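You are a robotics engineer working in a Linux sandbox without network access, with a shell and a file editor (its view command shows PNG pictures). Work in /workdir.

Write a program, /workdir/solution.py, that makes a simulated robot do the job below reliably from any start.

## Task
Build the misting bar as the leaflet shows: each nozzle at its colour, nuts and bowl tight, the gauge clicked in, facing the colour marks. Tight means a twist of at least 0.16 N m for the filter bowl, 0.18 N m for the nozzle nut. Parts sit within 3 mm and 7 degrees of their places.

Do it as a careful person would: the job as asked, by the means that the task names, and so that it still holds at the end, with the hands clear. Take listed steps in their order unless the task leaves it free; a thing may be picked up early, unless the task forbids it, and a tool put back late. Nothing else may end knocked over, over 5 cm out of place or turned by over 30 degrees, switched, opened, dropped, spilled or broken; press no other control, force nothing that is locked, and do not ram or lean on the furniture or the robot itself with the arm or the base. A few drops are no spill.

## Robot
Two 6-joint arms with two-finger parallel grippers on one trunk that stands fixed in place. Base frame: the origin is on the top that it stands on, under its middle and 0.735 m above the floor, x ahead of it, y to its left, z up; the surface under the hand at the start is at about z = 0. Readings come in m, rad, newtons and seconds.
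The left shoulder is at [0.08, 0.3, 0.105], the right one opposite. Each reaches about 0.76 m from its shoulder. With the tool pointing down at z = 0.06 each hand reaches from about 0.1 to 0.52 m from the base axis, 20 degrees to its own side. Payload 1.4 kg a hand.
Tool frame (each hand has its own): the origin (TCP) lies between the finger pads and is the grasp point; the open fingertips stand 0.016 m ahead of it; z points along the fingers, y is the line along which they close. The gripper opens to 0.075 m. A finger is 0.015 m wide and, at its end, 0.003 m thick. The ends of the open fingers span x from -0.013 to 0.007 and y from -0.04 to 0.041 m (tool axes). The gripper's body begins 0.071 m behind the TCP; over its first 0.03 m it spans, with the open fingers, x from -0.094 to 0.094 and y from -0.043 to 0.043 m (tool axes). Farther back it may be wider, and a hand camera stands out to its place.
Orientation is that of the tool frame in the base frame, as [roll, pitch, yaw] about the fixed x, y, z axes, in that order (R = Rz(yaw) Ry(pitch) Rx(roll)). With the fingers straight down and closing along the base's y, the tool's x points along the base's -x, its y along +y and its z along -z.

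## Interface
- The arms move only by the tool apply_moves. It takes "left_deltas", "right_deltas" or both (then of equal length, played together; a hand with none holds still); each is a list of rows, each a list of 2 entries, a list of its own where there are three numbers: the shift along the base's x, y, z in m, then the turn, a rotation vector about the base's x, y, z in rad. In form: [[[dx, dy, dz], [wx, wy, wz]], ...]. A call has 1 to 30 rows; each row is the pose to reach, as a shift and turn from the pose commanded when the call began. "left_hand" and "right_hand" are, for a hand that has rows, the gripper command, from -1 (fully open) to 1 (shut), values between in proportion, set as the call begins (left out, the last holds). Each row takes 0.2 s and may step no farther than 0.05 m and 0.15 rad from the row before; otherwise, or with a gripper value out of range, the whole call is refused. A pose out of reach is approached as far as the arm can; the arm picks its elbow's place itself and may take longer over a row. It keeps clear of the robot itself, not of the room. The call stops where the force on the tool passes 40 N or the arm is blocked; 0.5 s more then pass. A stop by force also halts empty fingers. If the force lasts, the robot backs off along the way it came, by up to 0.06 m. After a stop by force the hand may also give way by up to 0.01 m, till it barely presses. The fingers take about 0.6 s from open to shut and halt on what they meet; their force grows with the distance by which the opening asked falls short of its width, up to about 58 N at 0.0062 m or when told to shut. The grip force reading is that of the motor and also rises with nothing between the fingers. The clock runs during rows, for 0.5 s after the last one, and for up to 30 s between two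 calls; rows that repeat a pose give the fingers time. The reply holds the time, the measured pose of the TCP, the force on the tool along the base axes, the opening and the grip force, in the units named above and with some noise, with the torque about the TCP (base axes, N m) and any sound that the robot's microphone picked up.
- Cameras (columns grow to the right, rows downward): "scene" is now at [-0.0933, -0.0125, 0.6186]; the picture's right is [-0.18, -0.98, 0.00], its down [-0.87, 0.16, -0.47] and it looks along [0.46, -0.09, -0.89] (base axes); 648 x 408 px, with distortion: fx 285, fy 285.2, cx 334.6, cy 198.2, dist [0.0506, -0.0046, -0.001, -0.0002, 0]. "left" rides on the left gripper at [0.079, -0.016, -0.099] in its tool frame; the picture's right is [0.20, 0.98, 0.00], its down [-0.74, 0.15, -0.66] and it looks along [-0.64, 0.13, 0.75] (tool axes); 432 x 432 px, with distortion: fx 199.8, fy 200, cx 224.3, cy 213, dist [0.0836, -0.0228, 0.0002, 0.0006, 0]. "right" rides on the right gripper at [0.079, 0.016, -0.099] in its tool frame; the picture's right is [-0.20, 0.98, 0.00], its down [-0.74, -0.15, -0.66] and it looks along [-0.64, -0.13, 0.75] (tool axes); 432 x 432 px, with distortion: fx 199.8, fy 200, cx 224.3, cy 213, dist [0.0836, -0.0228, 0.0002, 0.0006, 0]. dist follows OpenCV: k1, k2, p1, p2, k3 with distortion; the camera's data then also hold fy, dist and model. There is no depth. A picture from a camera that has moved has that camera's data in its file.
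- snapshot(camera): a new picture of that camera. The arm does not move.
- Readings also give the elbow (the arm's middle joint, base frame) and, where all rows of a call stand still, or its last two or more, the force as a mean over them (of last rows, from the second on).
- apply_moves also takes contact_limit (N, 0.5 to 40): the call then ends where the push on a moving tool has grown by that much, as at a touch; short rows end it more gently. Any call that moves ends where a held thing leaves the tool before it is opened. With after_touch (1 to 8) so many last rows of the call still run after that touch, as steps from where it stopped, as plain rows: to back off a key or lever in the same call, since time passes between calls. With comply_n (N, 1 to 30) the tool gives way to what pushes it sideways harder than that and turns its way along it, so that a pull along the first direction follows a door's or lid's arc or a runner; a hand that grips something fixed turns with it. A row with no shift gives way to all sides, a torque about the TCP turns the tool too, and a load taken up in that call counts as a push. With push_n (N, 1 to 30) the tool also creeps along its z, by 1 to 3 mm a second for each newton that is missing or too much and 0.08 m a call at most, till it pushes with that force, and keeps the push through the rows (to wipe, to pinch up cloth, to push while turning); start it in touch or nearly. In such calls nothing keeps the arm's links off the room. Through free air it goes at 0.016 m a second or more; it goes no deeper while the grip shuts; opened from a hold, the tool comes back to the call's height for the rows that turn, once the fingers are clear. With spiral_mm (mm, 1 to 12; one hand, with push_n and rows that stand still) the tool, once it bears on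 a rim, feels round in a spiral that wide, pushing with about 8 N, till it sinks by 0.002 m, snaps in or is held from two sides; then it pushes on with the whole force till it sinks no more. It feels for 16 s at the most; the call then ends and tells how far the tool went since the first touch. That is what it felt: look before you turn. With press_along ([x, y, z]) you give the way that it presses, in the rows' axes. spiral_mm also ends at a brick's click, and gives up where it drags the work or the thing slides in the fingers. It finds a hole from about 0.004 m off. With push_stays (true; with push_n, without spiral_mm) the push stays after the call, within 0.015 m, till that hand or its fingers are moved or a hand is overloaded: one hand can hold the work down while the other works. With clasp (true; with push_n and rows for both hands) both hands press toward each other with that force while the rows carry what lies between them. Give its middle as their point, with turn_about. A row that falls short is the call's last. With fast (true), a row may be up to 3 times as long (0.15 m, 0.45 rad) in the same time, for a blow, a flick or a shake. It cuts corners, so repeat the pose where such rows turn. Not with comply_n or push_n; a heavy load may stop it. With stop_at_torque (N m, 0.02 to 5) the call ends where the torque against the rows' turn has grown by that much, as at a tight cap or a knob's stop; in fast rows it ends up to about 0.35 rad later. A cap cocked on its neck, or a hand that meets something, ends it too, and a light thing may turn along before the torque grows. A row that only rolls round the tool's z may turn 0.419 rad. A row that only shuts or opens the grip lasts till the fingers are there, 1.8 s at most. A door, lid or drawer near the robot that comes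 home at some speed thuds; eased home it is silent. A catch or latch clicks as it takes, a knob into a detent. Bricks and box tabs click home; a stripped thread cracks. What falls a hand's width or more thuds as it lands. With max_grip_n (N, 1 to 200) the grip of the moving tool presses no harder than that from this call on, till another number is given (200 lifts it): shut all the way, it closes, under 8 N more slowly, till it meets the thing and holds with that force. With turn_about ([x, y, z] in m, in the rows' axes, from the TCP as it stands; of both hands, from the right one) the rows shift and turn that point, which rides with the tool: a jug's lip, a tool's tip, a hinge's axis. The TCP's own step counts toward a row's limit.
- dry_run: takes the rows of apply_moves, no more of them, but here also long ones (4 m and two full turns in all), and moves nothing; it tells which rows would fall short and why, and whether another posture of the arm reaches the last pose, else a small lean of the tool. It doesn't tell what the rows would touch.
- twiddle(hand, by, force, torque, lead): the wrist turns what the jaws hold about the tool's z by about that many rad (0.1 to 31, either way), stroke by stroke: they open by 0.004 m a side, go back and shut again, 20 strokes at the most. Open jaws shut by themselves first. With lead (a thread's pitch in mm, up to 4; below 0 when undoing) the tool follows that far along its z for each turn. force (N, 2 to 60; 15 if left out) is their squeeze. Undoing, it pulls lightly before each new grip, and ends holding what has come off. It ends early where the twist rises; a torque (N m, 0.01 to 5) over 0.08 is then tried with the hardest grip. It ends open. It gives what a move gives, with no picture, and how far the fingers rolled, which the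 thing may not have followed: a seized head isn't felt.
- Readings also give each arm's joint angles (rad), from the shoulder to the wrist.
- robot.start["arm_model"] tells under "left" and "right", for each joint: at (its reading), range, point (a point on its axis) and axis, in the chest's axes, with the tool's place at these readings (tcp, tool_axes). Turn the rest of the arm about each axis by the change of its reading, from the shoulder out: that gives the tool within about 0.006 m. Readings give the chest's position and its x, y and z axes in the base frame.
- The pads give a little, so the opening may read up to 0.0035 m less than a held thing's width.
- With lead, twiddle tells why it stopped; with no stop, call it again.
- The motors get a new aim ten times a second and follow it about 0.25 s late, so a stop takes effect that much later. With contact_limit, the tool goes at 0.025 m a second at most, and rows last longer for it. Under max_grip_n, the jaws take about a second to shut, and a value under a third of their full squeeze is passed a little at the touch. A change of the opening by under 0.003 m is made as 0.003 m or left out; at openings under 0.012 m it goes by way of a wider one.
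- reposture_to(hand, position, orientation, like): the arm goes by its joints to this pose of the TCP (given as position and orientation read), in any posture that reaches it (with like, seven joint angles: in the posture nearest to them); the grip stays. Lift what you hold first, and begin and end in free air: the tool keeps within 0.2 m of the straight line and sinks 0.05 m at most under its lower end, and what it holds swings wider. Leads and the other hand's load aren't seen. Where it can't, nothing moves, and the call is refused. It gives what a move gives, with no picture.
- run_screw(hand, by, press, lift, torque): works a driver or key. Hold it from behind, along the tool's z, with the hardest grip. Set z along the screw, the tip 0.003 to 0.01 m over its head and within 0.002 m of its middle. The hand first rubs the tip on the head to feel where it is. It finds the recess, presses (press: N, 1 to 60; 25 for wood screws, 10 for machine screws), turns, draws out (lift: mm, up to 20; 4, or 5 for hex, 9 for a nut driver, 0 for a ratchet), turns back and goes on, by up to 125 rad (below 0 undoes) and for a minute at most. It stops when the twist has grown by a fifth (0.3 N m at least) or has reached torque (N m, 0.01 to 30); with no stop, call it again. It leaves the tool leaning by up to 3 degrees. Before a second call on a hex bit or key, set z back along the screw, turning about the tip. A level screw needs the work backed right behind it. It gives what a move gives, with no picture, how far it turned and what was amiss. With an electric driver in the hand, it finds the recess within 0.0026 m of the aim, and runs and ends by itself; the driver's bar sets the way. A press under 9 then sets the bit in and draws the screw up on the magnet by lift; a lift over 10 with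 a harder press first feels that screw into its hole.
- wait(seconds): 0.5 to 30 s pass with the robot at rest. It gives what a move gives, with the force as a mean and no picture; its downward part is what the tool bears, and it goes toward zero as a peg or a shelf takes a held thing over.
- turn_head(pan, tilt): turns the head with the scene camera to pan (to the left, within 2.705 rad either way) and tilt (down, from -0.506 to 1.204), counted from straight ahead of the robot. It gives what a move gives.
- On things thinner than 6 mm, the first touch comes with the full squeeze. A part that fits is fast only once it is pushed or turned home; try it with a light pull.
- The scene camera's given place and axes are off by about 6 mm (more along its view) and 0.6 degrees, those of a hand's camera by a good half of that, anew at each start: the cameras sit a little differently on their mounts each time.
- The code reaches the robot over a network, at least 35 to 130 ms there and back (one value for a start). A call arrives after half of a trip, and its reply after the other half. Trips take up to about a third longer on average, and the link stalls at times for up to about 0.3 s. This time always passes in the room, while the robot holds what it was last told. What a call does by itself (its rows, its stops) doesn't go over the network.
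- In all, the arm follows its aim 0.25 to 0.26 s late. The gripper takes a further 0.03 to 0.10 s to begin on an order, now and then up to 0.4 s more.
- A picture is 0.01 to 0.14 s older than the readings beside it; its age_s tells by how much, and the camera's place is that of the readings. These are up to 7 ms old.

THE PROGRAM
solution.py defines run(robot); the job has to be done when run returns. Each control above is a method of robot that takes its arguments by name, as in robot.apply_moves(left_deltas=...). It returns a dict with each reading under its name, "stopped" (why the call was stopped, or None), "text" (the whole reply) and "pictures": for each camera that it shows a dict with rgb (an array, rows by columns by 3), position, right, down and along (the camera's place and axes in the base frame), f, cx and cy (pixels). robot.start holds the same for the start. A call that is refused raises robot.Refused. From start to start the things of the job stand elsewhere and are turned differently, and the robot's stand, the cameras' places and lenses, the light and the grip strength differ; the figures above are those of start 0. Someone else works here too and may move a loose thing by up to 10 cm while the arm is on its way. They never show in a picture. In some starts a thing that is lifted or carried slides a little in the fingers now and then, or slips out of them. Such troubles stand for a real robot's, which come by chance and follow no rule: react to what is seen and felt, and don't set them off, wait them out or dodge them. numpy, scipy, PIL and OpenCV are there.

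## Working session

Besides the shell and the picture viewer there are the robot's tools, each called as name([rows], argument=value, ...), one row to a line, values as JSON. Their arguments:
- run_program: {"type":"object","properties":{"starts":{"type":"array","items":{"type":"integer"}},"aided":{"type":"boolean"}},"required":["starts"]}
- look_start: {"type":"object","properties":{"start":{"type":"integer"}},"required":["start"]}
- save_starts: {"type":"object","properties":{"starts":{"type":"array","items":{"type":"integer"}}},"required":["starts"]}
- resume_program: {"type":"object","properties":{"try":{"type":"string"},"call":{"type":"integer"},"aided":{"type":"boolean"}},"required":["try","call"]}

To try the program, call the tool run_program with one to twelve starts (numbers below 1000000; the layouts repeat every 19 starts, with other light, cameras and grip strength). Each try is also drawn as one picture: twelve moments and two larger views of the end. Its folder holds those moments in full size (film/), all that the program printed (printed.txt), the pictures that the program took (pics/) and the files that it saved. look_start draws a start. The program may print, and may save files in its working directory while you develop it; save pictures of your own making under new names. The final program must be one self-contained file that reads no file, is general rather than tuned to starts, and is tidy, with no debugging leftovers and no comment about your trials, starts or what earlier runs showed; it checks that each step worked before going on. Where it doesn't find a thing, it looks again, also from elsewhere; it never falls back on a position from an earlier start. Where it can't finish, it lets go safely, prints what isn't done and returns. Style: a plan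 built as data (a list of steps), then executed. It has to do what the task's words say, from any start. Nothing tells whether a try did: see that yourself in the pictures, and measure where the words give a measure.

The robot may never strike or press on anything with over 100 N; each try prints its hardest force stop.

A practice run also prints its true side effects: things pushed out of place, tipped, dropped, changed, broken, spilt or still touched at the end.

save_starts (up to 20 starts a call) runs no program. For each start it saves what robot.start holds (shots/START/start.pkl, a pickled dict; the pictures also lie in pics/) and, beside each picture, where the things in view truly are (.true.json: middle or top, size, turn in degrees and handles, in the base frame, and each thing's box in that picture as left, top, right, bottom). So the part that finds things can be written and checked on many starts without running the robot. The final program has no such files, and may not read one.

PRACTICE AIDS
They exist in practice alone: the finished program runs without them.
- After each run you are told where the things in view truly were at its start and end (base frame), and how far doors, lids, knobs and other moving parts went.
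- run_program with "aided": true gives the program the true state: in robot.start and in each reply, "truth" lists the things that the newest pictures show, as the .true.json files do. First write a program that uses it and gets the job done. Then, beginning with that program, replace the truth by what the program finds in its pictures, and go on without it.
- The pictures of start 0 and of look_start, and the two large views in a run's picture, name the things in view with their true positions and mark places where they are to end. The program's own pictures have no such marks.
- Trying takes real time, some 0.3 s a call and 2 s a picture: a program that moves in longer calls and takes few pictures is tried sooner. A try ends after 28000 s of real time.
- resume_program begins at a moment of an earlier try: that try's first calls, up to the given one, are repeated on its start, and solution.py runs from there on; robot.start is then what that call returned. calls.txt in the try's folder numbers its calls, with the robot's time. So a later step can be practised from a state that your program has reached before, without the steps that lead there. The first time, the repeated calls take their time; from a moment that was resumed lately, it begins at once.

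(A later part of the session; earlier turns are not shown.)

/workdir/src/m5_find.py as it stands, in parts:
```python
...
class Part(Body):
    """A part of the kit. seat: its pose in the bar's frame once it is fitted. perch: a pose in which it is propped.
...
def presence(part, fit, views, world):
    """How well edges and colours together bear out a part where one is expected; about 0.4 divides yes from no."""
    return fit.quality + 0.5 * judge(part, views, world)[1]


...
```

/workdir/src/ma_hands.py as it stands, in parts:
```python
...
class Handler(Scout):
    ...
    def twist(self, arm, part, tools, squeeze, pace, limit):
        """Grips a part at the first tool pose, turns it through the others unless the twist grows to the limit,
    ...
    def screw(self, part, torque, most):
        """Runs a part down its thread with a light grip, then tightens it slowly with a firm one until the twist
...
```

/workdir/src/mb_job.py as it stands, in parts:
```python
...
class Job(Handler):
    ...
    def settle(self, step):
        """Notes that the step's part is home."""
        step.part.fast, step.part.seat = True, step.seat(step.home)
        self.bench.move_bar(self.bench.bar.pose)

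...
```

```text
truly, at the end (base frame, m): filter screen middle [0.373, 0.12, 0.095], turned -118.0 degrees; thimble strainer middle [0.29, 0.291, 0.02], turned -116.0 degrees; red mist nozzle middle [0.245, -0.345, 0.033], turned -90.0 degrees; thimble strainer middle [0.354, 0.226, 0.02], turned -97.0 degrees; yellow mist nozzle middle [0.272, -0.262, 0.025], turned -169.0 degrees; thimble strainer middle [0.203, 0.339, 0.02], turned 119.0 degrees; green mist nozzle middle [0.267, -0.424, 0.025], turned 167.0 degrees; thimble strainer middle [0.182, 0.222, 0.01], turned -59.0 degrees; blue mist nozzle middle [0.325, -0.287, 0.025], turned -155.0 degrees; filter bowl middle [0.373, 0.12, 0.106], turned 13.0 degrees; pressure gauge middle [0.459, 0.294, 0.019], turned 67.0 degrees; nozzle nut middle [0.344, -0.242, 0.02], turned 120.0 degrees; nozzle nut middle [0.343, -0.405, 0.02], turned 27.0 degrees; nozzle nut middle [0.408, -0.315, 0.02], turned 163.0 degrees; nozzle nut middle [0.42, -0.425, 0.02], turned -75.0 degrees
bowl screwed over the screen: the bowl is not where it was
bowl screwed over the screen: the bowl is not where it was
bowl screwed over the screen: the bowl does not go in
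bowl screwed over the screen: the bar has moved
bowl screwed over the screen: the bowl is not where it was
bowl screwed over the screen: the bowl is nowhere to be seen
bowl screwed over the screen: the bowl is nowhere to be seen
bowl screwed over the screen: the bowl is nowhere to be seen
bowl screwed over the screen: the bowl is nowhere to be seen
bowl screwed over the screen: the bowl is nowhere to be seen
Not done: bowl screwed over the screen; strainer in the red port; strainer in the yellow port; strainer in the green port; strainer in the blue port; red nozzle on its strainer; yellow nozzle on its strainer; green nozzle on its strainer; blue nozzle on its strainer; nut screwed over the red nozzle; nut screwed over the yellow nozzle; nut screwed over the green nozzle; nut screwed over the blue nozzle; gauge clicked in, facing the marks

start 14: the program ran to its end; ended at 1042 s after 547 calls; force stops 0; side effects: none; picture: runs/016_start14/film.png
truly, at the start (base frame, m): filter screen middle [0.343, 0.322, 0.036], turned 133.0 degrees; thimble strainer middle [0.147, 0.293, 0.011], turned 133.0 degrees; red mist nozzle middle [0.217, -0.337, 0.025], turned -74.0 degrees; thimble strainer middle [0.278, 0.201, 0.02], turned 114.0 degrees; yellow mist nozzle middle [0.268, -0.232, 0.025], turned -83.0 degrees; thimble strainer middle [0.402, 0.336, 0.02], turned -138.0 degrees; thimble strainer middle [0.245, 0.098, 0.02], turned -172.0 degrees; blue mist nozzle middle [0.207, -0.258, 0.016], turned 60.0 degrees; filter bowl middle [0.28, 0.366, 0.033], turned 104.0 degrees; pressure gauge middle [0.467, 0.299, 0.019], turned 63.0 degrees; nozzle nut middle [0.355, -0.249, 0.02], turned 166.0 degrees; nozzle nut middle [0.337,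 -0.413, 0.02], turned 63.0 degrees; nozzle nut middle [0.465, -0.264, 0.02], turned -162.0 degrees; nozzle nut middle [0.517, -0.349, 0.02], turned 41.0 degrees; yellow t-shirt middle [0.337, -0.561, 0.031], its own corners (two of the hem, then the upper outer ends) [[0.348, -0.593, 0.009], [0.355, -0.567, 0.001], [0.423, -0.503, 0.001], [0.237, -0.588, 0.002]], the middle of its top edge [0.32, -0.517, 0.002], 21% lying open; misting bar middle [0.37, -0.016, 0.044], turned -90.0 degrees
truly, at the end (base frame, m): filter screen middle [0.374, 0.12, 0.095], turned 124.0 degrees; thimble strainer middle [0.147, 0.293, 0.011], turned 133.0 degrees; red mist nozzle middle [0.217, -0.337, 0.025], turned -74.0 degrees; thimble strainer middle [0.375, -0.008, 0.074], turned 114.0 degrees; yellow mist nozzle middle [0.268, -0.232, 0.025], turned -83.0 degrees; thimble strainer middle [0.402, 0.336, 0.02], turned -138.0 degrees; green mist nozzle middle [0.207, -0.401, 0.017], turned 124.0 degrees; thimble strainer middle [0.21, -0.017, 0.016], turned 19.0 degrees; blue mist nozzle middle [0.207, -0.258, 0.017], turned 59.0 degrees; filter bowl middle [0.375, 0.12, 0.099], turned -47.0 degrees; pressure gauge middle [0.466, 0.299, 0.019], turned 63.0 degrees; nozzle nut middle [0.355, -0.249, 0.02], turned 166.0 degrees; nozzle nut middle [0.337, -0.413, 0.02], turned 63.0 degrees; nozzle nut middle [0.465, -0.264, 0.02], turned -162.0 degrees; nozzle nut middle [0.517, -0.349, 0.02], turned 41.0 degrees
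bowl screwed over the screen: the bowl is not where it was
the bowl is hard to see between the fingers
bowl screwed over the screen: the bowl has moved
strainer in the red port: the strainer does not go in
strainer in the yellow port: the fingers missed the strainer
strainer in the yellow port: the fingers missed the strainer
strainer in the yellow port: the fingers missed the strainer
strainer in the yellow port: the fingers missed the strainer
strainer in the yellow port: the fingers missed the strainer
strainer in the yellow port: the fingers missed the strainer
strainer in the yellow port: the fingers missed the strainer
strainer in the yellow port: the fingers missed the strainer
strainer in the yellow port: the right arm cannot reach that far
strainer in the yellow port: the fingers missed the strainer
Not done: strainer in the yellow port; strainer in the green port; strainer in the blue port; red nozzle on its strainer; yellow nozzle on its strainer; green nozzle on its strainer; blue nozzle on its strainer; nut screwed over the red nozzle; nut screwed over the yellow nozzle; nut screwed over the green nozzle; nut screwed over the blue nozzle; gauge clicked in, facing the marks

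start 16: the program ran to its end; ended at 1020 s after 501 calls; force stops 0; side effects: none; picture: runs/016_start16/film.png
truly, at the start (base frame, m): filter screen middle [0.306, 0.162, 0.036], turned 67.0 degrees; thimble strainer middle [0.184, 0.17, 0.01], turned -110.0 degrees; red mist nozzle middle [0.281, -0.393, 0.025], turned -13.0 degrees; thimble strainer middle [0.229, 0.101, 0.02], turned -4.0 degrees; yellow mist nozzle middle [0.266, -0.314, 0.025], turned 11.0 degrees; thimble strainer middle [0.177, 0.107, 0.011], turned 177.0 degrees; green mist nozzle middle [0.291, -0.437, 0.025], turned -12.0 degrees; thimble strainer middle [0.2, 0.265, 0.02], turned 79.0 degrees; blue mist nozzle middle [0.271, -0.353, 0.025], turned 42.0 degrees; filter bowl middle [0.323, 0.29, 0.033], turned 116.0 degrees; pressure gauge middle [0.516, 0.234, 0.019], turned -65.0 degrees; nozzle nut middle [0.355, -0.335, 0.02], turned -90.0 degrees; nozzle nut middle [0.335, -0.388, 0.02], turned 26.0 degrees; nozzle nut middle [0.503, -0.306, 0.02], turned 2.0 degrees; nozzle nut middle [0.529, -0.37, 0.016], turned 130.0 degrees; misting bar middle [0.37, -0.066, 0.044], turned -90.0 degrees
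truly, at the end (base frame, m): filter screen middle [0.374, 0.07, 0.095], turned 70.0 degrees; thimble strainer middle [0.374, -0.169, 0.074], turned -163.0 degrees; red mist nozzle middle [0.281, -0.393, 0.025], turned -13.0 degrees; thimble strainer middle [0.374, -0.058, 0.074], turned -2.0 degrees; yellow mist nozzle middle [0.266, -0.314, 0.025], turned 11.0 degrees; thimble strainer middle [0.375, -0.113, 0.074], turned 159.0 degrees; green mist nozzle middle [0.291, -0.437, 0.025], turned -13.0 degrees; thimble strainer middle [0.244, 0.156, 0.024], turned -22.0 degrees; blue mist nozzle middle [0.271, -0.353, 0.025], turned 41.0 degrees; filter bowl middle [0.374, 0.07, 0.099], turned -40.0 degrees; pressure gauge middle [0.516, 0.234, 0.019], turned -65.0 degrees; nozzle nut middle [0.355, -0.335, 0.02], turned -90.0 degrees; nozzle nut middle [0.335, -0.388, 0.02], turned 26.0 degrees; nozzle nut middle [0.503, -0.306, 0.02], turned 2.0 degrees; nozzle nut middle [0.529, -0.37, 0.016], turned 130.0 degrees
bowl screwed over the screen: the bowl is not where it was
bowl screwed over the screen: the bowl is not where it was
strainer in the blue port: the fingers missed the strainer
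strainer in the blue port: the strainer has moved
strainer in the blue port: the strainer has moved
strainer in the blue port: the strainer has moved
strainer in the blue port: the strainer is not where it was
strainer in the blue port: the strainer has moved
strainer in the blue port: the strainer has moved
strainer in the blue port: the strainer is not where it was
strainer in the blue port: the strainer has moved
strainer in the blue port: the strainer is not where it was
Not done: strainer in the blue port; red nozzle on its strainer; yellow nozzle on its strainer; green nozzle on its strainer; blue nozzle on its strainer; nut screwed over the red nozzle; nut screwed over the yellow nozzle; nut screwed over the green nozzle; nut screwed over the blue nozzle; gauge clicked in, facing the marks

start 18: the program ran to its end; ended at 978 s after 482 calls; force stops 0; side effects: none; picture: runs/016_start18/film.png
truly, at the start (base frame, m): filter screen middle [0.161, 0.002, 0.027], turned 60.0 degrees; thimble strainer middle [0.411, 0.174, 0.02], turned -100.0 degrees; red mist nozzle middle [0.224, -0.477, 0.025], turned -108.0 degrees; thimble strainer middle [0.163, 0.199, 0.011], turned 114.0 degrees; yellow mist nozzle middle [0.245, -0.345, 0.033], turned -90.0 degrees; thimble strainer middle [0.32, 0.233, 0.02], turned 62.0 degrees; green mist nozzle middle [0.291, -0.54, 0.025], turned -171.0 degrees; thimble strainer middle [0.248, 0.011, 0.02], turned 63.0 degrees; blue mist nozzle middle [0.278, -0.361, 0.025], turned -22.0 degrees; filter bowl middle [0.395, 0.24, 0.039], turned -90.0 degrees; pressure gauge middle [0.536, 0.204, 0.014], turned -42.0 degrees; nozzle nut middle [0.344, -0.399, 0.02], turned 17.0 degrees; nozzle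 nut middle [0.331, -0.533, 0.02], turned 104.0 degrees; nozzle nut middle [0.483, -0.37, 0.02], turned 93.0 degrees; nozzle nut middle [0.389, -0.518, 0.02], turned -133.0 degrees; yellow t-shirt middle [0.337, -0.661, 0.031], its own corners (two of the hem, then the upper outer ends) [[0.348, -0.693, 0.009], [0.355, -0.667, 0.001], [0.423, -0.603, 0.001], [0.237, -0.688, 0.002]], the middle of its top edge [0.32, -0.617, 0.002], 21% lying open
truly, at the end (base frame, m): filter screen middle [0.375, 0.019, 0.095], turned 51.0 degrees; thimble strainer middle [0.375, -0.164, 0.074], turned -141.0 degrees; thimble strainer middle [0.163, 0.199, 0.011], turned 114.0 degrees; yellow mist nozzle middle [0.245, -0.345, 0.033], turned -90.0 degrees; thimble strainer middle [0.375, -0.221, 0.074], turned 48.0 degrees; thimble strainer middle [0.375, -0.107, 0.074], turned 58.0 degrees; blue mist nozzle middle [0.278, -0.361, 0.025], turned -22.0 degrees; filter bowl middle [0.375, 0.02, 0.099], turned -98.0 degrees; pressure gauge middle [0.538, 0.204, 0.014], turned -42.0 degrees; nozzle nut middle [0.344, -0.399, 0.02], turned 17.0 degrees; nozzle nut middle [0.331, -0.533, 0.02], turned 104.0 degrees; nozzle nut middle [0.483, -0.37, 0.02], turned 93.0 degrees; nozzle nut middle [0.389, -0.518, 0.02], turned -133.0 degrees
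screen in the filter head: the screen has moved
strainer in the green port: the bar has moved
strainer in the green port: the strainer is not where it was
strainer in the green port: the strainer has moved
strainer in the green port: the strainer has moved
strainer in the green port: the strainer has moved
strainer in the green port: the left arm cannot get out of the way
strainer in the green port: the strainer has moved
strainer in the green port: the strainer has moved
strainer in the green port: the strainer has moved
strainer in the green port: the strainer has moved
Not done: strainer in the green port; strainer in the blue port; red nozzle on its strainer; yellow nozzle on its strainer; green nozzle on its strainer; blue nozzle on its strainer; nut screwed over the red nozzle; nut screwed over the yellow nozzle; nut screwed over the green nozzle; nut screwed over the blue nozzle; gauge clicked in, facing the marks

start 22: the program ran to its end; ended at 724 s after 386 calls; force stops 0; side effects: none; picture: runs/016_start22/film.png
truly, at the start (base frame, m): filter screen middle [0.277, 0.284, 0.036], turned -63.0 degrees; thimble strainer middle [0.351, 0.298, 0.02], turned -176.0 degrees; red mist nozzle middle [0.152, -0.315, 0.016], turned -83.0 degrees; thimble strainer middle [0.232, 0.206, 0.02], turned -15.0 degrees; yellow mist nozzle middle [0.267, -0.238, 0.025], turned -80.0 degrees; thimble strainer middle [0.353, 0.333, 0.02], turned -28.0 degrees; green mist nozzle middle [0.224, -0.383, 0.025], turned -84.0 degrees; thimble strainer middle [0.249, 0.383, 0.02], turned 172.0 degrees; blue mist nozzle middle [0.155, -0.265, 0.016], turned 76.0 degrees; filter bowl middle [0.301, 0.393, 0.033], turned -7.0 degrees; pressure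 gauge middle [0.479, 0.365, 0.017], turned 7.0 degrees; nozzle nut middle [0.318, -0.264, 0.02], turned -100.0 degrees; nozzle nut middle [0.302, -0.331, 0.02], turned -107.0 degrees; nozzle nut middle [0.412, -0.196, 0.02], turned 28.0 degrees; nozzle nut middle [0.456, -0.362, 0.02], turned 79.0 degrees; yellow t-shirt middle [0.287, -0.511, 0.031], its own corners (two of the hem, then the upper outer ends) [[0.298, -0.543, 0.009], [0.305, -0.517, 0.001], [0.373, -0.453, 0.001], [0.187, -0.538, 0.002]], the middle of its top edge [0.27, -0.467, 0.002], 21% lying open
truly, at the end (base frame, m): filter screen middle [0.324, 0.17, 0.095], turned -71.0 degrees; thimble strainer middle [0.324, -0.013, 0.074], turned -166.0 degrees; red mist nozzle middle [0.152, -0.315, 0.017], turned -83.0 degrees; thimble strainer middle [0.325, 0.042, 0.074], turned 17.0 degrees; yellow mist nozzle middle [0.267, -0.238, 0.025], turned -80.0 degrees; thimble strainer middle [0.324, -0.07, 0.074], turned -35.0 degrees; green mist nozzle middle [0.224, -0.383, 0.025], turned -84.0 degrees; thimble strainer middle [0.324, -0.126, 0.074], turned 53.0 degrees; blue mist nozzle middle [0.155, -0.265, 0.017], turned 76.0 degrees; filter bowl middle [0.325, 0.17, 0.099], turned -134.0 degrees; pressure gauge middle [0.479, 0.365, 0.016], turned 7.0 degrees; nozzle nut middle [0.318, -0.264, 0.02], turned -100.0 degrees; nozzle nut middle [0.302, -0.331, 0.02], turned -107.0 degrees; nozzle nut middle [0.412, -0.196, 0.02], turned 28.0 degrees; nozzle nut middle [0.456, -0.362, 0.02], turned 79.0 degrees
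bowl screwed over the screen: the bowl has moved
bowl screwed over the screen: the bowl has moved
red nozzle on its strainer: there is no way to take the red nozzle
red nozzle on its strainer: there is no way to take the red nozzle
red nozzle on its strainer: there is no way to take the red nozzle
red nozzle on its strainer: there is no way to take the red nozzle
red nozzle on its strainer: there is no way to take the red nozzle
red nozzle on its strainer: there is no way to take the red nozzle
red nozzle on its strainer: there is no way to take the red nozzle
red nozzle on its strainer: there is no way to take the red nozzle
red nozzle on its strainer: there is no way to take the red nozzle
red nozzle on its strainer: there is no way to take the red nozzle
Not done: red nozzle on its strainer; yellow nozzle on its strainer; green nozzle on its strainer; blue nozzle on its strainer; nut screwed over the red nozzle; nut screwed over the yellow nozzle; nut screwed over the green nozzle; nut screwed over the blue nozzle; gauge clicked in, facing the marks

start 36: the program ran to its end; ended at 1705 s after 956 calls; force stops 0; side effects: none; picture: runs/016_start36/film.png
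truly, at the start (base frame, m): filter screen middle [0.145, 0.112, 0.011], turned -99.0 degrees; thimble strainer middle [0.356, 0.174, 0.02], turned 46.0 degrees; thimble strainer middle [0.35, 0.218, 0.02], turned 81.0 degrees; yellow mist nozzle middle [0.219, -0.354, 0.025], turned -98.0 degrees; thimble strainer middle [0.148, 0.245, 0.011], turned 56.0 degrees; green mist nozzle middle [0.219, -0.496, 0.025], turned 80.0 degrees; thimble strainer middle [0.301, 0.12, 0.02], turned -150.0 degrees; blue mist nozzle middle [0.281, -0.385, 0.025], turned -121.0 degrees; filter bowl middle [0.295, 0.26, 0.033], turned 87.0 degrees; pressure gauge middle [0.504, 0.166, 0.019], turned -160.0 degrees; nozzle nut middle [0.341, -0.357, 0.02], turned 119.0 degrees; nozzle nut middle [0.349, -0.483, 0.02], turned -154.0 degrees; nozzle nut middle [0.485, -0.353, 0.02], turned -52.0 degrees; nozzle nut middle [0.49, -0.461, 0.02], turned -114.0 degrees; misting bar middle [0.37, -0.116, 0.044], turned -90.0 degrees; misting bar work board middle [0.355, -0.12, 0.015], turned -90.0 degrees
truly, at the end (base frame, m): filter screen middle [0.375, 0.02, 0.095], turned -118.0 degrees; red mist nozzle middle [0.374, -0.108, 0.096], turned 79.0 degrees; thimble strainer middle [0.375, -0.277, 0.074], turned -143.0 degrees; yellow mist nozzle middle [0.375, -0.164, 0.096], turned -67.0 degrees; thimble strainer middle [0.376, -0.22, 0.074], turned -126.0 degrees; green mist nozzle middle [0.217, 0.006, 0.016], turned -22.0 degrees; blue mist nozzle middle [0.281, -0.385, 0.025], turned -121.0 degrees; filter bowl middle [0.375, 0.02, 0.099], turned -24.0 degrees; pressure gauge middle [0.504, 0.166, 0.019], turned -160.0 degrees; nozzle nut middle [0.341, -0.357, 0.02],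 turned 119.0 degrees; nozzle nut middle [0.349, -0.483, 0.02], turned -154.0 degrees; nozzle nut middle [0.485, -0.353, 0.02], turned -52.0 degrees; nozzle nut middle [0.49, -0.461, 0.02], turned -114.0 degrees
screen in the filter head: there is no room for the fingers at the screen
screen in the filter head: the screen has moved
screen in the filter head: the screen has moved
screen in the filter head: the screen has moved
screen in the filter head: the screen has moved
bowl screwed over the screen: the bowl has moved
bowl screwed over the screen: the bowl has moved
bowl screwed over the screen: the fingers missed the bowl
strainer in the green port: the right arm cannot reach that far
strainer in the green port: the strainer is not where it was
strainer in the green port: the fingers missed the strainer
strainer in the blue port: the fingers missed the strainer
strainer in the blue port: the fingers missed the strainer
green nozzle on its strainer: the bar has moved
green nozzle on its strainer: the green nozzle does not go in
green nozzle on its strainer: the green nozzle has moved
green nozzle on its strainer: the fingers missed the green nozzle
green nozzle on its strainer: the fingers missed the green nozzle
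green nozzle on its strainer: the fingers missed the green nozzle
green nozzle on its strainer: the fingers missed the green nozzle
green nozzle on its strainer: the fingers missed the green nozzle
green nozzle on its strainer: the fingers missed the green nozzle
green nozzle on its strainer: the fingers missed the green nozzle
Not done: green nozzle on its strainer; blue nozzle on its strainer; nut screwed over the red nozzle; nut screwed over the yellow nozzle; nut screwed over the green nozzle; nut screwed over the blue nozzle; gauge clicked in, facing the marks

start 20: the program ran to its end; ended at 1410 s after 862 calls; force stops 0; side effects: none; picture: runs/016_start20/film.png
truly, at the start (base frame, m): filter screen middle [0.313, 0.251, 0.036], turned 96.0 degrees; thimble strainer middle [0.27, 0.273, 0.02], turned -15.0 degrees; red mist nozzle middle [0.286, -0.403, 0.016], turned -123.0 degrees; thimble strainer middle [0.184, 0.129, 0.011], turned 55.0 degrees; yellow mist nozzle middle [0.288, -0.314, 0.025], turned -131.0 degrees; thimble strainer middle [0.298, 0.128, 0.02], turned 104.0 degrees; thimble strainer middle [0.32, 0.293, 0.02], turned 34.0 degrees; blue mist nozzle middle [0.223, -0.349, 0.025], turned -18.0 degrees; filter bowl middle [0.395, 0.29, 0.039], turned -90.0 degrees; pressure gauge middle [0.501, 0.236, 0.019], turned -90.0 degrees; nozzle nut middle [0.314, -0.36, 0.02], turned 100.0 degrees; nozzle nut middle [0.367, -0.432, 0.02], turned -166.0 degrees; nozzle nut middle [0.399, -0.365, 0.02], turned 73.0 degrees; misting bar middle [0.37, -0.066, 0.044], turned -90.0 degrees; misting bar work board middle [0.355, -0.07, 0.015], turned -90.0 degrees; yellow t-shirt middle [0.337, -0.611, 0.031],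 its own corners (two of the hem, then the upper outer ends) [[0.348, -0.643, 0.009], [0.355, -0.617, 0.001], [0.423, -0.553, 0.001], [0.237, -0.638, 0.002]], the middle of its top edge [0.32, -0.567, 0.002], 21% lying open
truly, at the end (base frame, m): filter screen middle [0.375, 0.07, 0.095], turned 91.0 degrees; thimble strainer middle [0.374, -0.17, 0.074], turned -71.0 degrees; red mist nozzle middle [0.207, 0.003, 0.017], turned 45.0 degrees; thimble strainer middle [0.374, -0.114, 0.074], turned 46.0 degrees; yellow mist nozzle middle [0.288, -0.314, 0.025], turned -131.0 degrees; thimble strainer middle [0.375, -0.058, 0.074], turned 143.0 degrees; green mist nozzle middle [0.271, -0.484, 0.025], turned 87.0 degrees; thimble strainer middle [0.375, -0.227, 0.074], turned -29.0 degrees; blue mist nozzle middle [0.223, -0.349, 0.025], turned -18.0 degrees; filter bowl middle [0.375, 0.07, 0.099], turned -102.0 degrees; pressure gauge middle [0.501, 0.236, 0.019], turned -90.0 degrees; nozzle nut middle [0.314, -0.36, 0.02], turned 100.0 degrees; nozzle nut middle [0.367, -0.432, 0.02], turned -166.0 degrees; nozzle nut middle [0.399, -0.365, 0.02], turned 73.0 degrees; nozzle nut middle [0.529, -0.426, 0.016], turned -59.0 degrees
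strainer in the red port: the fingers missed the strainer
strainer in the yellow port: the fingers missed the strainer
red nozzle on its strainer: the fingers missed the red nozzle
red nozzle on its strainer: the fingers missed the red nozzle
red nozzle on its strainer: the fingers missed the red nozzle
red nozzle on its strainer: the red nozzle does not go in
red nozzle on its strainer: the fingers missed the red nozzle
red nozzle on its strainer: the fingers missed the red nozzle
red nozzle on its strainer: the fingers missed the red nozzle
red nozzle on its strainer: the fingers missed the red nozzle
red nozzle on its strainer: the fingers missed the red nozzle
red nozzle on its strainer: the fingers missed the red nozzle
Not done: red nozzle on its strainer; yellow nozzle on its strainer; green nozzle on its strainer; blue nozzle on its strainer; nut screwed over the red nozzle; nut screwed over the yellow nozzle; nut screwed over the green nozzle; nut screwed over the blue nozzle; gauge clicked in, facing the marks

start 21: the program ran to its end; ended at 2606 s after 1459 calls; force stops 0; side effects: none; picture: runs/016_start21/film.png
truly, at the start (base frame, m): filter screen middle [0.27, 0.231, 0.036], turned -172.0 degrees; thimble strainer middle [0.23, 0.091, 0.02], turned 48.0 degrees; red mist nozzle middle [0.236, -0.391, 0.025], turned -113.0 degrees; thimble strainer middle [0.156, 0.15, 0.02], turned -165.0 degrees; yellow mist nozzle middle [0.222, -0.31, 0.025], turned -59.0 degrees; thimble strainer middle [0.131, 0.053, 0.007], turned -3.0 degrees; green mist nozzle middle [0.187, -0.494, 0.016], turned 144.0 degrees; thimble strainer middle [0.345, 0.169, 0.02], turned 61.0 degrees; blue mist nozzle middle [0.195, -0.345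, 0.033], turned -90.0 degrees; filter bowl middle [0.274, 0.314, 0.033], turned 167.0 degrees; pressure gauge middle [0.441, 0.238, 0.019], turned -103.0 degrees; nozzle nut middle [0.283, -0.307, 0.02], turned -118.0 degrees; nozzle nut middle [0.258, -0.473, 0.02], turned 169.0 degrees; nozzle nut middle [0.355, -0.356, 0.02], turned -14.0 degrees; nozzle nut middle [0.342, -0.411, 0.02], turned 28.0 degrees; yellow t-shirt middle [0.287, -0.611, 0.031], its own corners (two of the hem, then the upper outer ends) [[0.298, -0.643, 0.009], [0.305, -0.617, 0.001], [0.373, -0.553, 0.001], [0.187, -0.638, 0.002]], the middle of its top edge [0.27, -0.567, 0.002], 21% lying open
truly, at the end (base frame, m): filter screen middle [0.325, 0.07, 0.095], turned -175.0 degrees; thimble strainer middle [0.325, -0.058, 0.074], turned 36.0 degrees; red mist nozzle middle [0.236, -0.391, 0.025], turned -113.0 degrees; thimble strainer middle [0.326, -0.17, 0.074], turned -163.0 degrees; yellow mist nozzle middle [0.222, -0.31, 0.025], turned -59.0 degrees; thimble strainer middle [0.168, -0.004, 0.016], turned 97.0 degrees; thimble strainer middle [0.325, -0.113, 0.074], turned 44.0 degrees; blue mist nozzle middle [0.195, -0.345, 0.033], turned -90.0 degrees; filter bowl middle [0.325, 0.07, 0.099], turned -124.0 degrees; pressure gauge middle [0.441, 0.239, 0.019], turned -103.0 degrees; nozzle nut middle [0.283, -0.307, 0.02], turned -118.0 degrees; nozzle nut middle [0.258, -0.473, 0.02], turned 169.0 degrees; nozzle nut middle [0.355, -0.356, 0.02], turned -14.0 degrees; nozzle nut middle [0.342, -0.411, 0.02], turned 28.0 degrees
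bowl screwed over the screen: the bowl is not where it was
the bowl is hard to see between the fingers
strainer in the green port: the bar has moved
strainer in the green port: the strainer is not where it was
strainer in the green port: the bar has moved
strainer in the green port: the strainer has moved
strainer in the green port: the bar has moved
strainer in the green port: the strainer has moved
strainer in the green port: the strainer does not go in
strainer in the green port: the strainer does not go in
strainer in the green port: the strainer does not go in
strainer in the green port: the strainer does not go in
Not done: strainer in the green port; strainer in the blue port; red nozzle on its strainer; yellow nozzle on its strainer; green nozzle on its strainer; blue nozzle on its strainer; nut screwed over the red nozzle; nut screwed over the yellow nozzle; nut screwed over the green nozzle; nut screwed over the blue nozzle; gauge clicked in, facing the marks

start 34: the program ran to its end; ended at 3630 s after 2097 calls; force stops 0; side effects: none; picture: runs/016_start34/film.png
truly, at the start (base frame, m): filter screen middle [0.163, 0.236, 0.011], turned -95.0 degrees; red mist nozzle middle [0.272, -0.291, 0.025], turned 19.0 degrees; thimble strainer middle [0.403, 0.367, 0.02], turned 135.0 degrees; yellow mist nozzle middle [0.28, -0.189, 0.025], turned -64.0 degrees; thimble strainer middle [0.21, 0.175, 0.02], turned -113.0 degrees; blue mist nozzle middle [0.297, -0.244, 0.025], turned -147.0 degrees; filter bowl middle [0.314, 0.373, 0.033], turned 46.0 degrees; pressure gauge middle [0.486, 0.353, 0.019], turned -26.0 degrees; nozzle nut middle [0.355, -0.235, 0.02], turned -90.0 degrees; nozzle nut middle [0.355, -0.351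, 0.02], turned 127.0 degrees; nozzle nut middle [0.502, -0.254, 0.02], turned -132.0 degrees; nozzle nut middle [0.408, -0.282, 0.02], turned 162.0 degrees; yellow t-shirt middle [0.337, -0.511, 0.031], its own corners (two of the hem, then the upper outer ends) [[0.348, -0.543, 0.009], [0.355, -0.517, 0.001], [0.423, -0.453, 0.001], [0.237, -0.538, 0.002]], the middle of its top edge [0.32, -0.467, 0.002], 21% lying open; misting bar middle [0.37, 0.034, 0.044], turned -90.0 degrees; misting bar work board middle [0.355, 0.03, 0.015], turned -90.0 degrees; misting bar leaflet middle [0.645, 0.008, 0.133], turned -89.0 degrees
truly, at the end (base frame, m): filter screen middle [0.376, 0.17, 0.095], turned 175.0 degrees; red mist nozzle middle [0.376, 0.042, 0.096], turned 50.0 degrees; yellow mist nozzle middle [0.371, -0.015, 0.1], turned -53.0 degrees; green mist nozzle middle [0.375, -0.071, 0.096], turned 38.0 degrees; blue mist nozzle middle [0.374, -0.126, 0.096], turned -144.0 degrees; filter bowl middle [0.376, 0.17, 0.099], turned -84.0 degrees; pressure gauge middle [0.487, 0.353, 0.019], turned -26.0 degrees; nozzle nut middle [0.376, 0.042, 0.086], turned -69.0 degrees; nozzle nut middle [0.355, -0.351, 0.02], turned 127.0 degrees; nozzle nut middle [0.234, -0.006, 0.02], turned 33.0 degrees; nozzle nut middle [0.408, -0.282, 0.02], turned 162.0 degrees
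bowl screwed over the screen: the bowl has moved
bowl screwed over the screen: the bowl is not where it was
bowl screwed over the screen: the fingers missed the bowl
strainer in the blue port: the strainer cannot be put there as it is held
the red nozzle is hard to see between the fingers
nut screwed over the red nozzle: the bar has moved
nut screwed over the red nozzle: the nut is not where it was
nut screwed over the red nozzle: the nut does not go in
nut screwed over the red nozzle: the nut does not go in
nut screwed over the red nozzle: the nut does not go in
nut screwed over the red nozzle: the nut does not go in
nut screwed over the red nozzle: the nut does not go in
nut screwed over the red nozzle: the nut does not go in
nut screwed over the red nozzle: the nut does not go in
nut screwed over the red nozzle: the nut does not go in
Not done: nut screwed over the red nozzle; nut screwed over the yellow nozzle; nut screwed over the green nozzle; nut screwed over the blue nozzle; gauge clicked in, facing the marks
```

```bash
cd /workdir
grep -E "leg|pick at|gripped|last |!!!" runs/016_start10/log.txt | tail -32 | cut -c1-170
```

```text
[394 776s c75] pick at [ 4.8 -5.  -0. ] [ 0.6  0.4 -3.2]
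[395 777s c75] gripped 0.0167 0.0117
[397 780s c75] !!! the fingers missed the red nozzle
[397 780s c78] --- leg right tilt -70 style 2 (0, 0) total 12.0 [-0.89 -0.42  2.59  0.49  1.46 -0.21] (array([246. ,  15.2,  18.8]), False)
[401 786s c78] last 0.64 red nozzle [ 206.6 -473.8   17.1] tip 99 | err [ 1.6 -2.8  0.1] tilt 99 yaw -156.0 true [ 205. -471.   17.]
[406 796s c78] pick at [ 4.3 -4.5  0.1] [ 0.4  1.9 -1.4]
[407 797s c78] gripped 0.0166 0.0117
[409 800s c78] !!! the fingers missed the red nozzle
[409 800s c81] --- leg right tilt -70 style 2 (0.5, 0) total 13.2 [-0.91 -0.43  2.6   0.48  1.47 -0.18] (array([246. ,  15.2,  18.8]), False)
[413 806s c81] last 0.67 red nozzle [ 205.9 -476.2   17. ] tip 99 | err [ 1.9 -2.2 -0. ] tilt 99 yaw -167.0 true [ 204. -474.   17.]
[419 817s c81] pick at [ 5.4 -5.4 -0. ] [ 1.   1.1 -2.6]
[420 818s c81] gripped 0.0166 0.0117
[422 821s c81] !!! the fingers missed the red nozzle
[422 821s c84] --- leg right tilt -70 style 2 (0, 0) total 10.5 [-0.9  -0.42  2.6   0.47  1.51 -0.12] (array([246. ,  15.2,  18.8]), False)
[426 828s c84] last 0.67 red nozzle [ 205.3 -476.4   17.3] tip 99 | err [ 1.3 -2.4  0.3] tilt 99 yaw 175.0 true [ 204. -474.   17.]
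[430 836s c84] pick at [-3.   1.8 -0.6] [ 2.1  1.6 -2.7]
[431 838s c84] gripped 0.0109 0.0117
[440 854s c87] --- leg right tilt -60 style 2 (0, 0) total 4.2 [ 1.02 -0.06  2.41  0.11  1.53 -0.06] (array([249.6, 105.1,  26. ]), True)
[444 859s c88] last 0.72 red nozzle [234.2   0.1  16.8] tip 99 | err [2.2 4.1 0.8] tilt 99 yaw -36.0 true [232.  -4.  16.]
[454 874s c88] pick at [ 9.1 14.6  1.6] [ 3.5 -0.7 -1.5]
[455 875s c88] gripped 0.0166 0.0117
[457 878s c88] !!! the fingers missed the red nozzle
[457 878s c89] --- leg right tilt -60 style 2 (0, 0) total 5.6 [ 1.02 -0.05  2.4   0.12  1.51 -0.09] (array([249.6, 105.1,  26. ]), True)
[461 883s c89] last 0.72 red nozzle [234.8  -0.6  17. ] tip 98 | err [1.8 4.4 1. ] tilt 99 yaw -38.0 true [233.  -5.  16.]
[470 892s c90] pick at [ 7.8 10.4  1.6] [ 2.  -0.8 -0.5]
[471 893s c90] gripped 0.0164 0.0117
[473 896s c90] !!! the fingers missed the red nozzle
[473 896s c91] --- leg right tilt -55 style 2 (0, 0) total 7.0 [ 1.02 -0.09  2.49 -0.01  1.53 -0.06] (array([249.6, 105.1,  26. ]), True)
[477 901s c91] last 0.74 red nozzle [235.7  -0.8  17.1] tip 98 | err [1.7 3.2 1.1] tilt 99 yaw -40.0 true [234.  -4.  16.]
[489 913s c91] pick at [14.3 22.2  1.1] [ 4.5 -2.4 -0.3]
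[490 915s c91] gripped 0.0 0.0117
[492 918s c91] !!! the fingers missed the red nozzle
```

```bash
cd /workdir && grep -E "leg|pick at|gripped|!!!" runs/016_start14/log.txt | tail -14 | cut -c1-150; echo; grep -E "leg|pick at|gripped|!!!" runs/016_start20/log.txt | tail -10 | cut -c1-150; echo;  grep -E "leg|pick at|gripped|!!!" runs/016_start36/log.txt | tail -10 | cut -c1-150
```

```text
[517 980s c83] --- leg right tilt -40 style 2 (0, 0) total 1.8 [ 0.92 -0.01  2.28  0.45  1.11 -0.84] goal
[524 994s c84] pick at [-1.7 -0.1  3.7] [2.6 0.3 8.6]
[524 994s c84] gripped 0.0293 0.0178
[526 996s c84] !!! the fingers missed the strainer
[526 996s c85] --- leg right tilt 45 style 3 (0, 0) total 2.9 [ 0.72 -0.1   2.56  0.24  1.18  1.91] goal
[534 1015s c86] pick at [-4.9 -4.6  3.1] [-1.6  0.9  3. ]
[534 1015s c86] gripped 0.0293 0.0178
[536 1018s c86] !!! the fingers missed the strainer
[536 1018s c87] --- leg right tilt 40 style 2 (0, 0) total 3.7 [0.63 0.07 2.45 0.4  0.98 1.91] goal
[538 1020s c87] !!! the right arm cannot reach that far
[538 1020s c88] --- leg right tilt -35 style 2 (0, 0) total 3.3 [ 0.87 -0.09  2.4   0.3   1.02 -0.79] goal
[544 1035s c89] pick at [-0.5  0.1  5.6] [ 1.8 -0.8  2.9]
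[544 1035s c89] gripped 0.0293 0.0178
[546 1038s c89] !!! the fingers missed the strainer

[830 1350s c97] gripped 0.0163 0.0117
[832 1353s c98] !!! the fingers missed the red nozzle
[832 1353s c99] --- leg right tilt 65 style 2 (0, 0) total 6.7 [ 1.45  0.63  1.6   1.23  2.04 -1.  ] (array([255.6, 147.7,  26. ]), True)
[840 1370s c100] pick at [1.1 0.3 3.9] [-0.5 -0.2  1. ]
[840 1370s c100] gripped 0.0245 0.0117
[842 1373s c100] !!! the fingers missed the red nozzle
[842 1373s c101] --- leg left tilt -50 style 2 (0, 0) total 6.7 [ 1.32 -0.16  2.54  0.02  2.01  0.52] (array([255.6, 147.7,  26. ]), True)
[858 1401s c102] pick at [ 1.1 -8.9  0.8] [-2.1 -2.4  0.5]
[859 1403s c102] gripped 0.0167 0.0117
[861 1405s c102] !!! the fingers missed the red nozzle

[923 1640s c158] pick at [2.2 3.6 2.3] [ 0.8 -0.1 -1.1]
[924 1641s c158] gripped 0.0166 0.0117
[926 1644s c158] !!! the fingers missed the green nozzle
[926 1644s c160] --- leg left tilt 100 style 2 (0, 0) total 6.4 [ 1.16  0.37  1.77  1.01  1.57 -0.92] (array([230.4,   8.1,  18.8]), False)
[933 1664s c161] pick at [ 4.7  0.2 -0.5] [ 1.2 -1.8 -0.9]
[934 1666s c161] gripped 0.012 0.0117
[943 1676s c162] --- leg right tilt -55 style 2 (0, 0) total 4.2 [ 1.06 -0.08  2.5   0.    1.58 -0.02] (array([250.7,  98.7,  26. ]), True)
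[952 1696s c163] pick at [1.8 4.6 2.7] [ 1.2 -0.2 -0.2]
[953 1697s c163] gripped 0.0165 0.0117
[955 1700s c163] !!! the fingers missed the green nozzle
```

```bash
cd /workdir; wc -l src/*.py; ls runs | tail -15; cat dev/harness.py
```

```text
    71 src/devtrace.py
   146 src/m1_geometry.py
   375 src/m2_vision.py
   143 src/m3_models.py
    77 src/m4_rig.py
   309 src/m5_find.py
   201 src/m6_arm.py
   326 src/m7_plan.py
   260 src/m8_bench.py
   204 src/m9_scout.py
   395 src/ma_hands.py
   184 src/mb_job.py
  2691 total
015_start36
015_start5
015_start8
016_start10
016_start12
016_start14
016_start16
016_start18
016_start20
016_start21
016_start22
016_start34
016_start36
016_start5
016_start8
import os; os.environ['OMP_NUM_THREADS']='1'; os.environ['OPENBLAS_NUM_THREADS']='1'
import sys,json,shutil
cfg=json.load(open('/workdir/dev/cfg.json'))
sys.path.insert(0,'/workdir/src')
from mb_job import *
import traceback
def run(robot):
    cv2.setNumThreads(1); spy=Spy(robot); n=os.getcwd().split('start')[-1].split('_')[0]
    exec(cfg.get('patch',{}).get(n,''),globals())
    try:
        if cfg.get('resume'):
            job=restore('/workdir/runs/'+cfg['resume'])
        else:
            job=Job(spy); job.prepare()
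        only=cfg.get('only',{}).get(n)
        if only:
            full=getattr(job,'full',job.plan); job.full=full; job.plan=[full[i] for i in only]
        job.work(); job.finish()
        log('undone',[s.name for s in job.plan if not job.done(s)])
    except Exception:
        log(traceback.format_exc()); print(traceback.format_exc()[-200:])
    pickle.dump(S.rec,open('rec.pkl','wb'))
    import resource; log('maxrss',resource.getrusage(resource.RUSAGE_SELF).ru_maxrss//1024)
```

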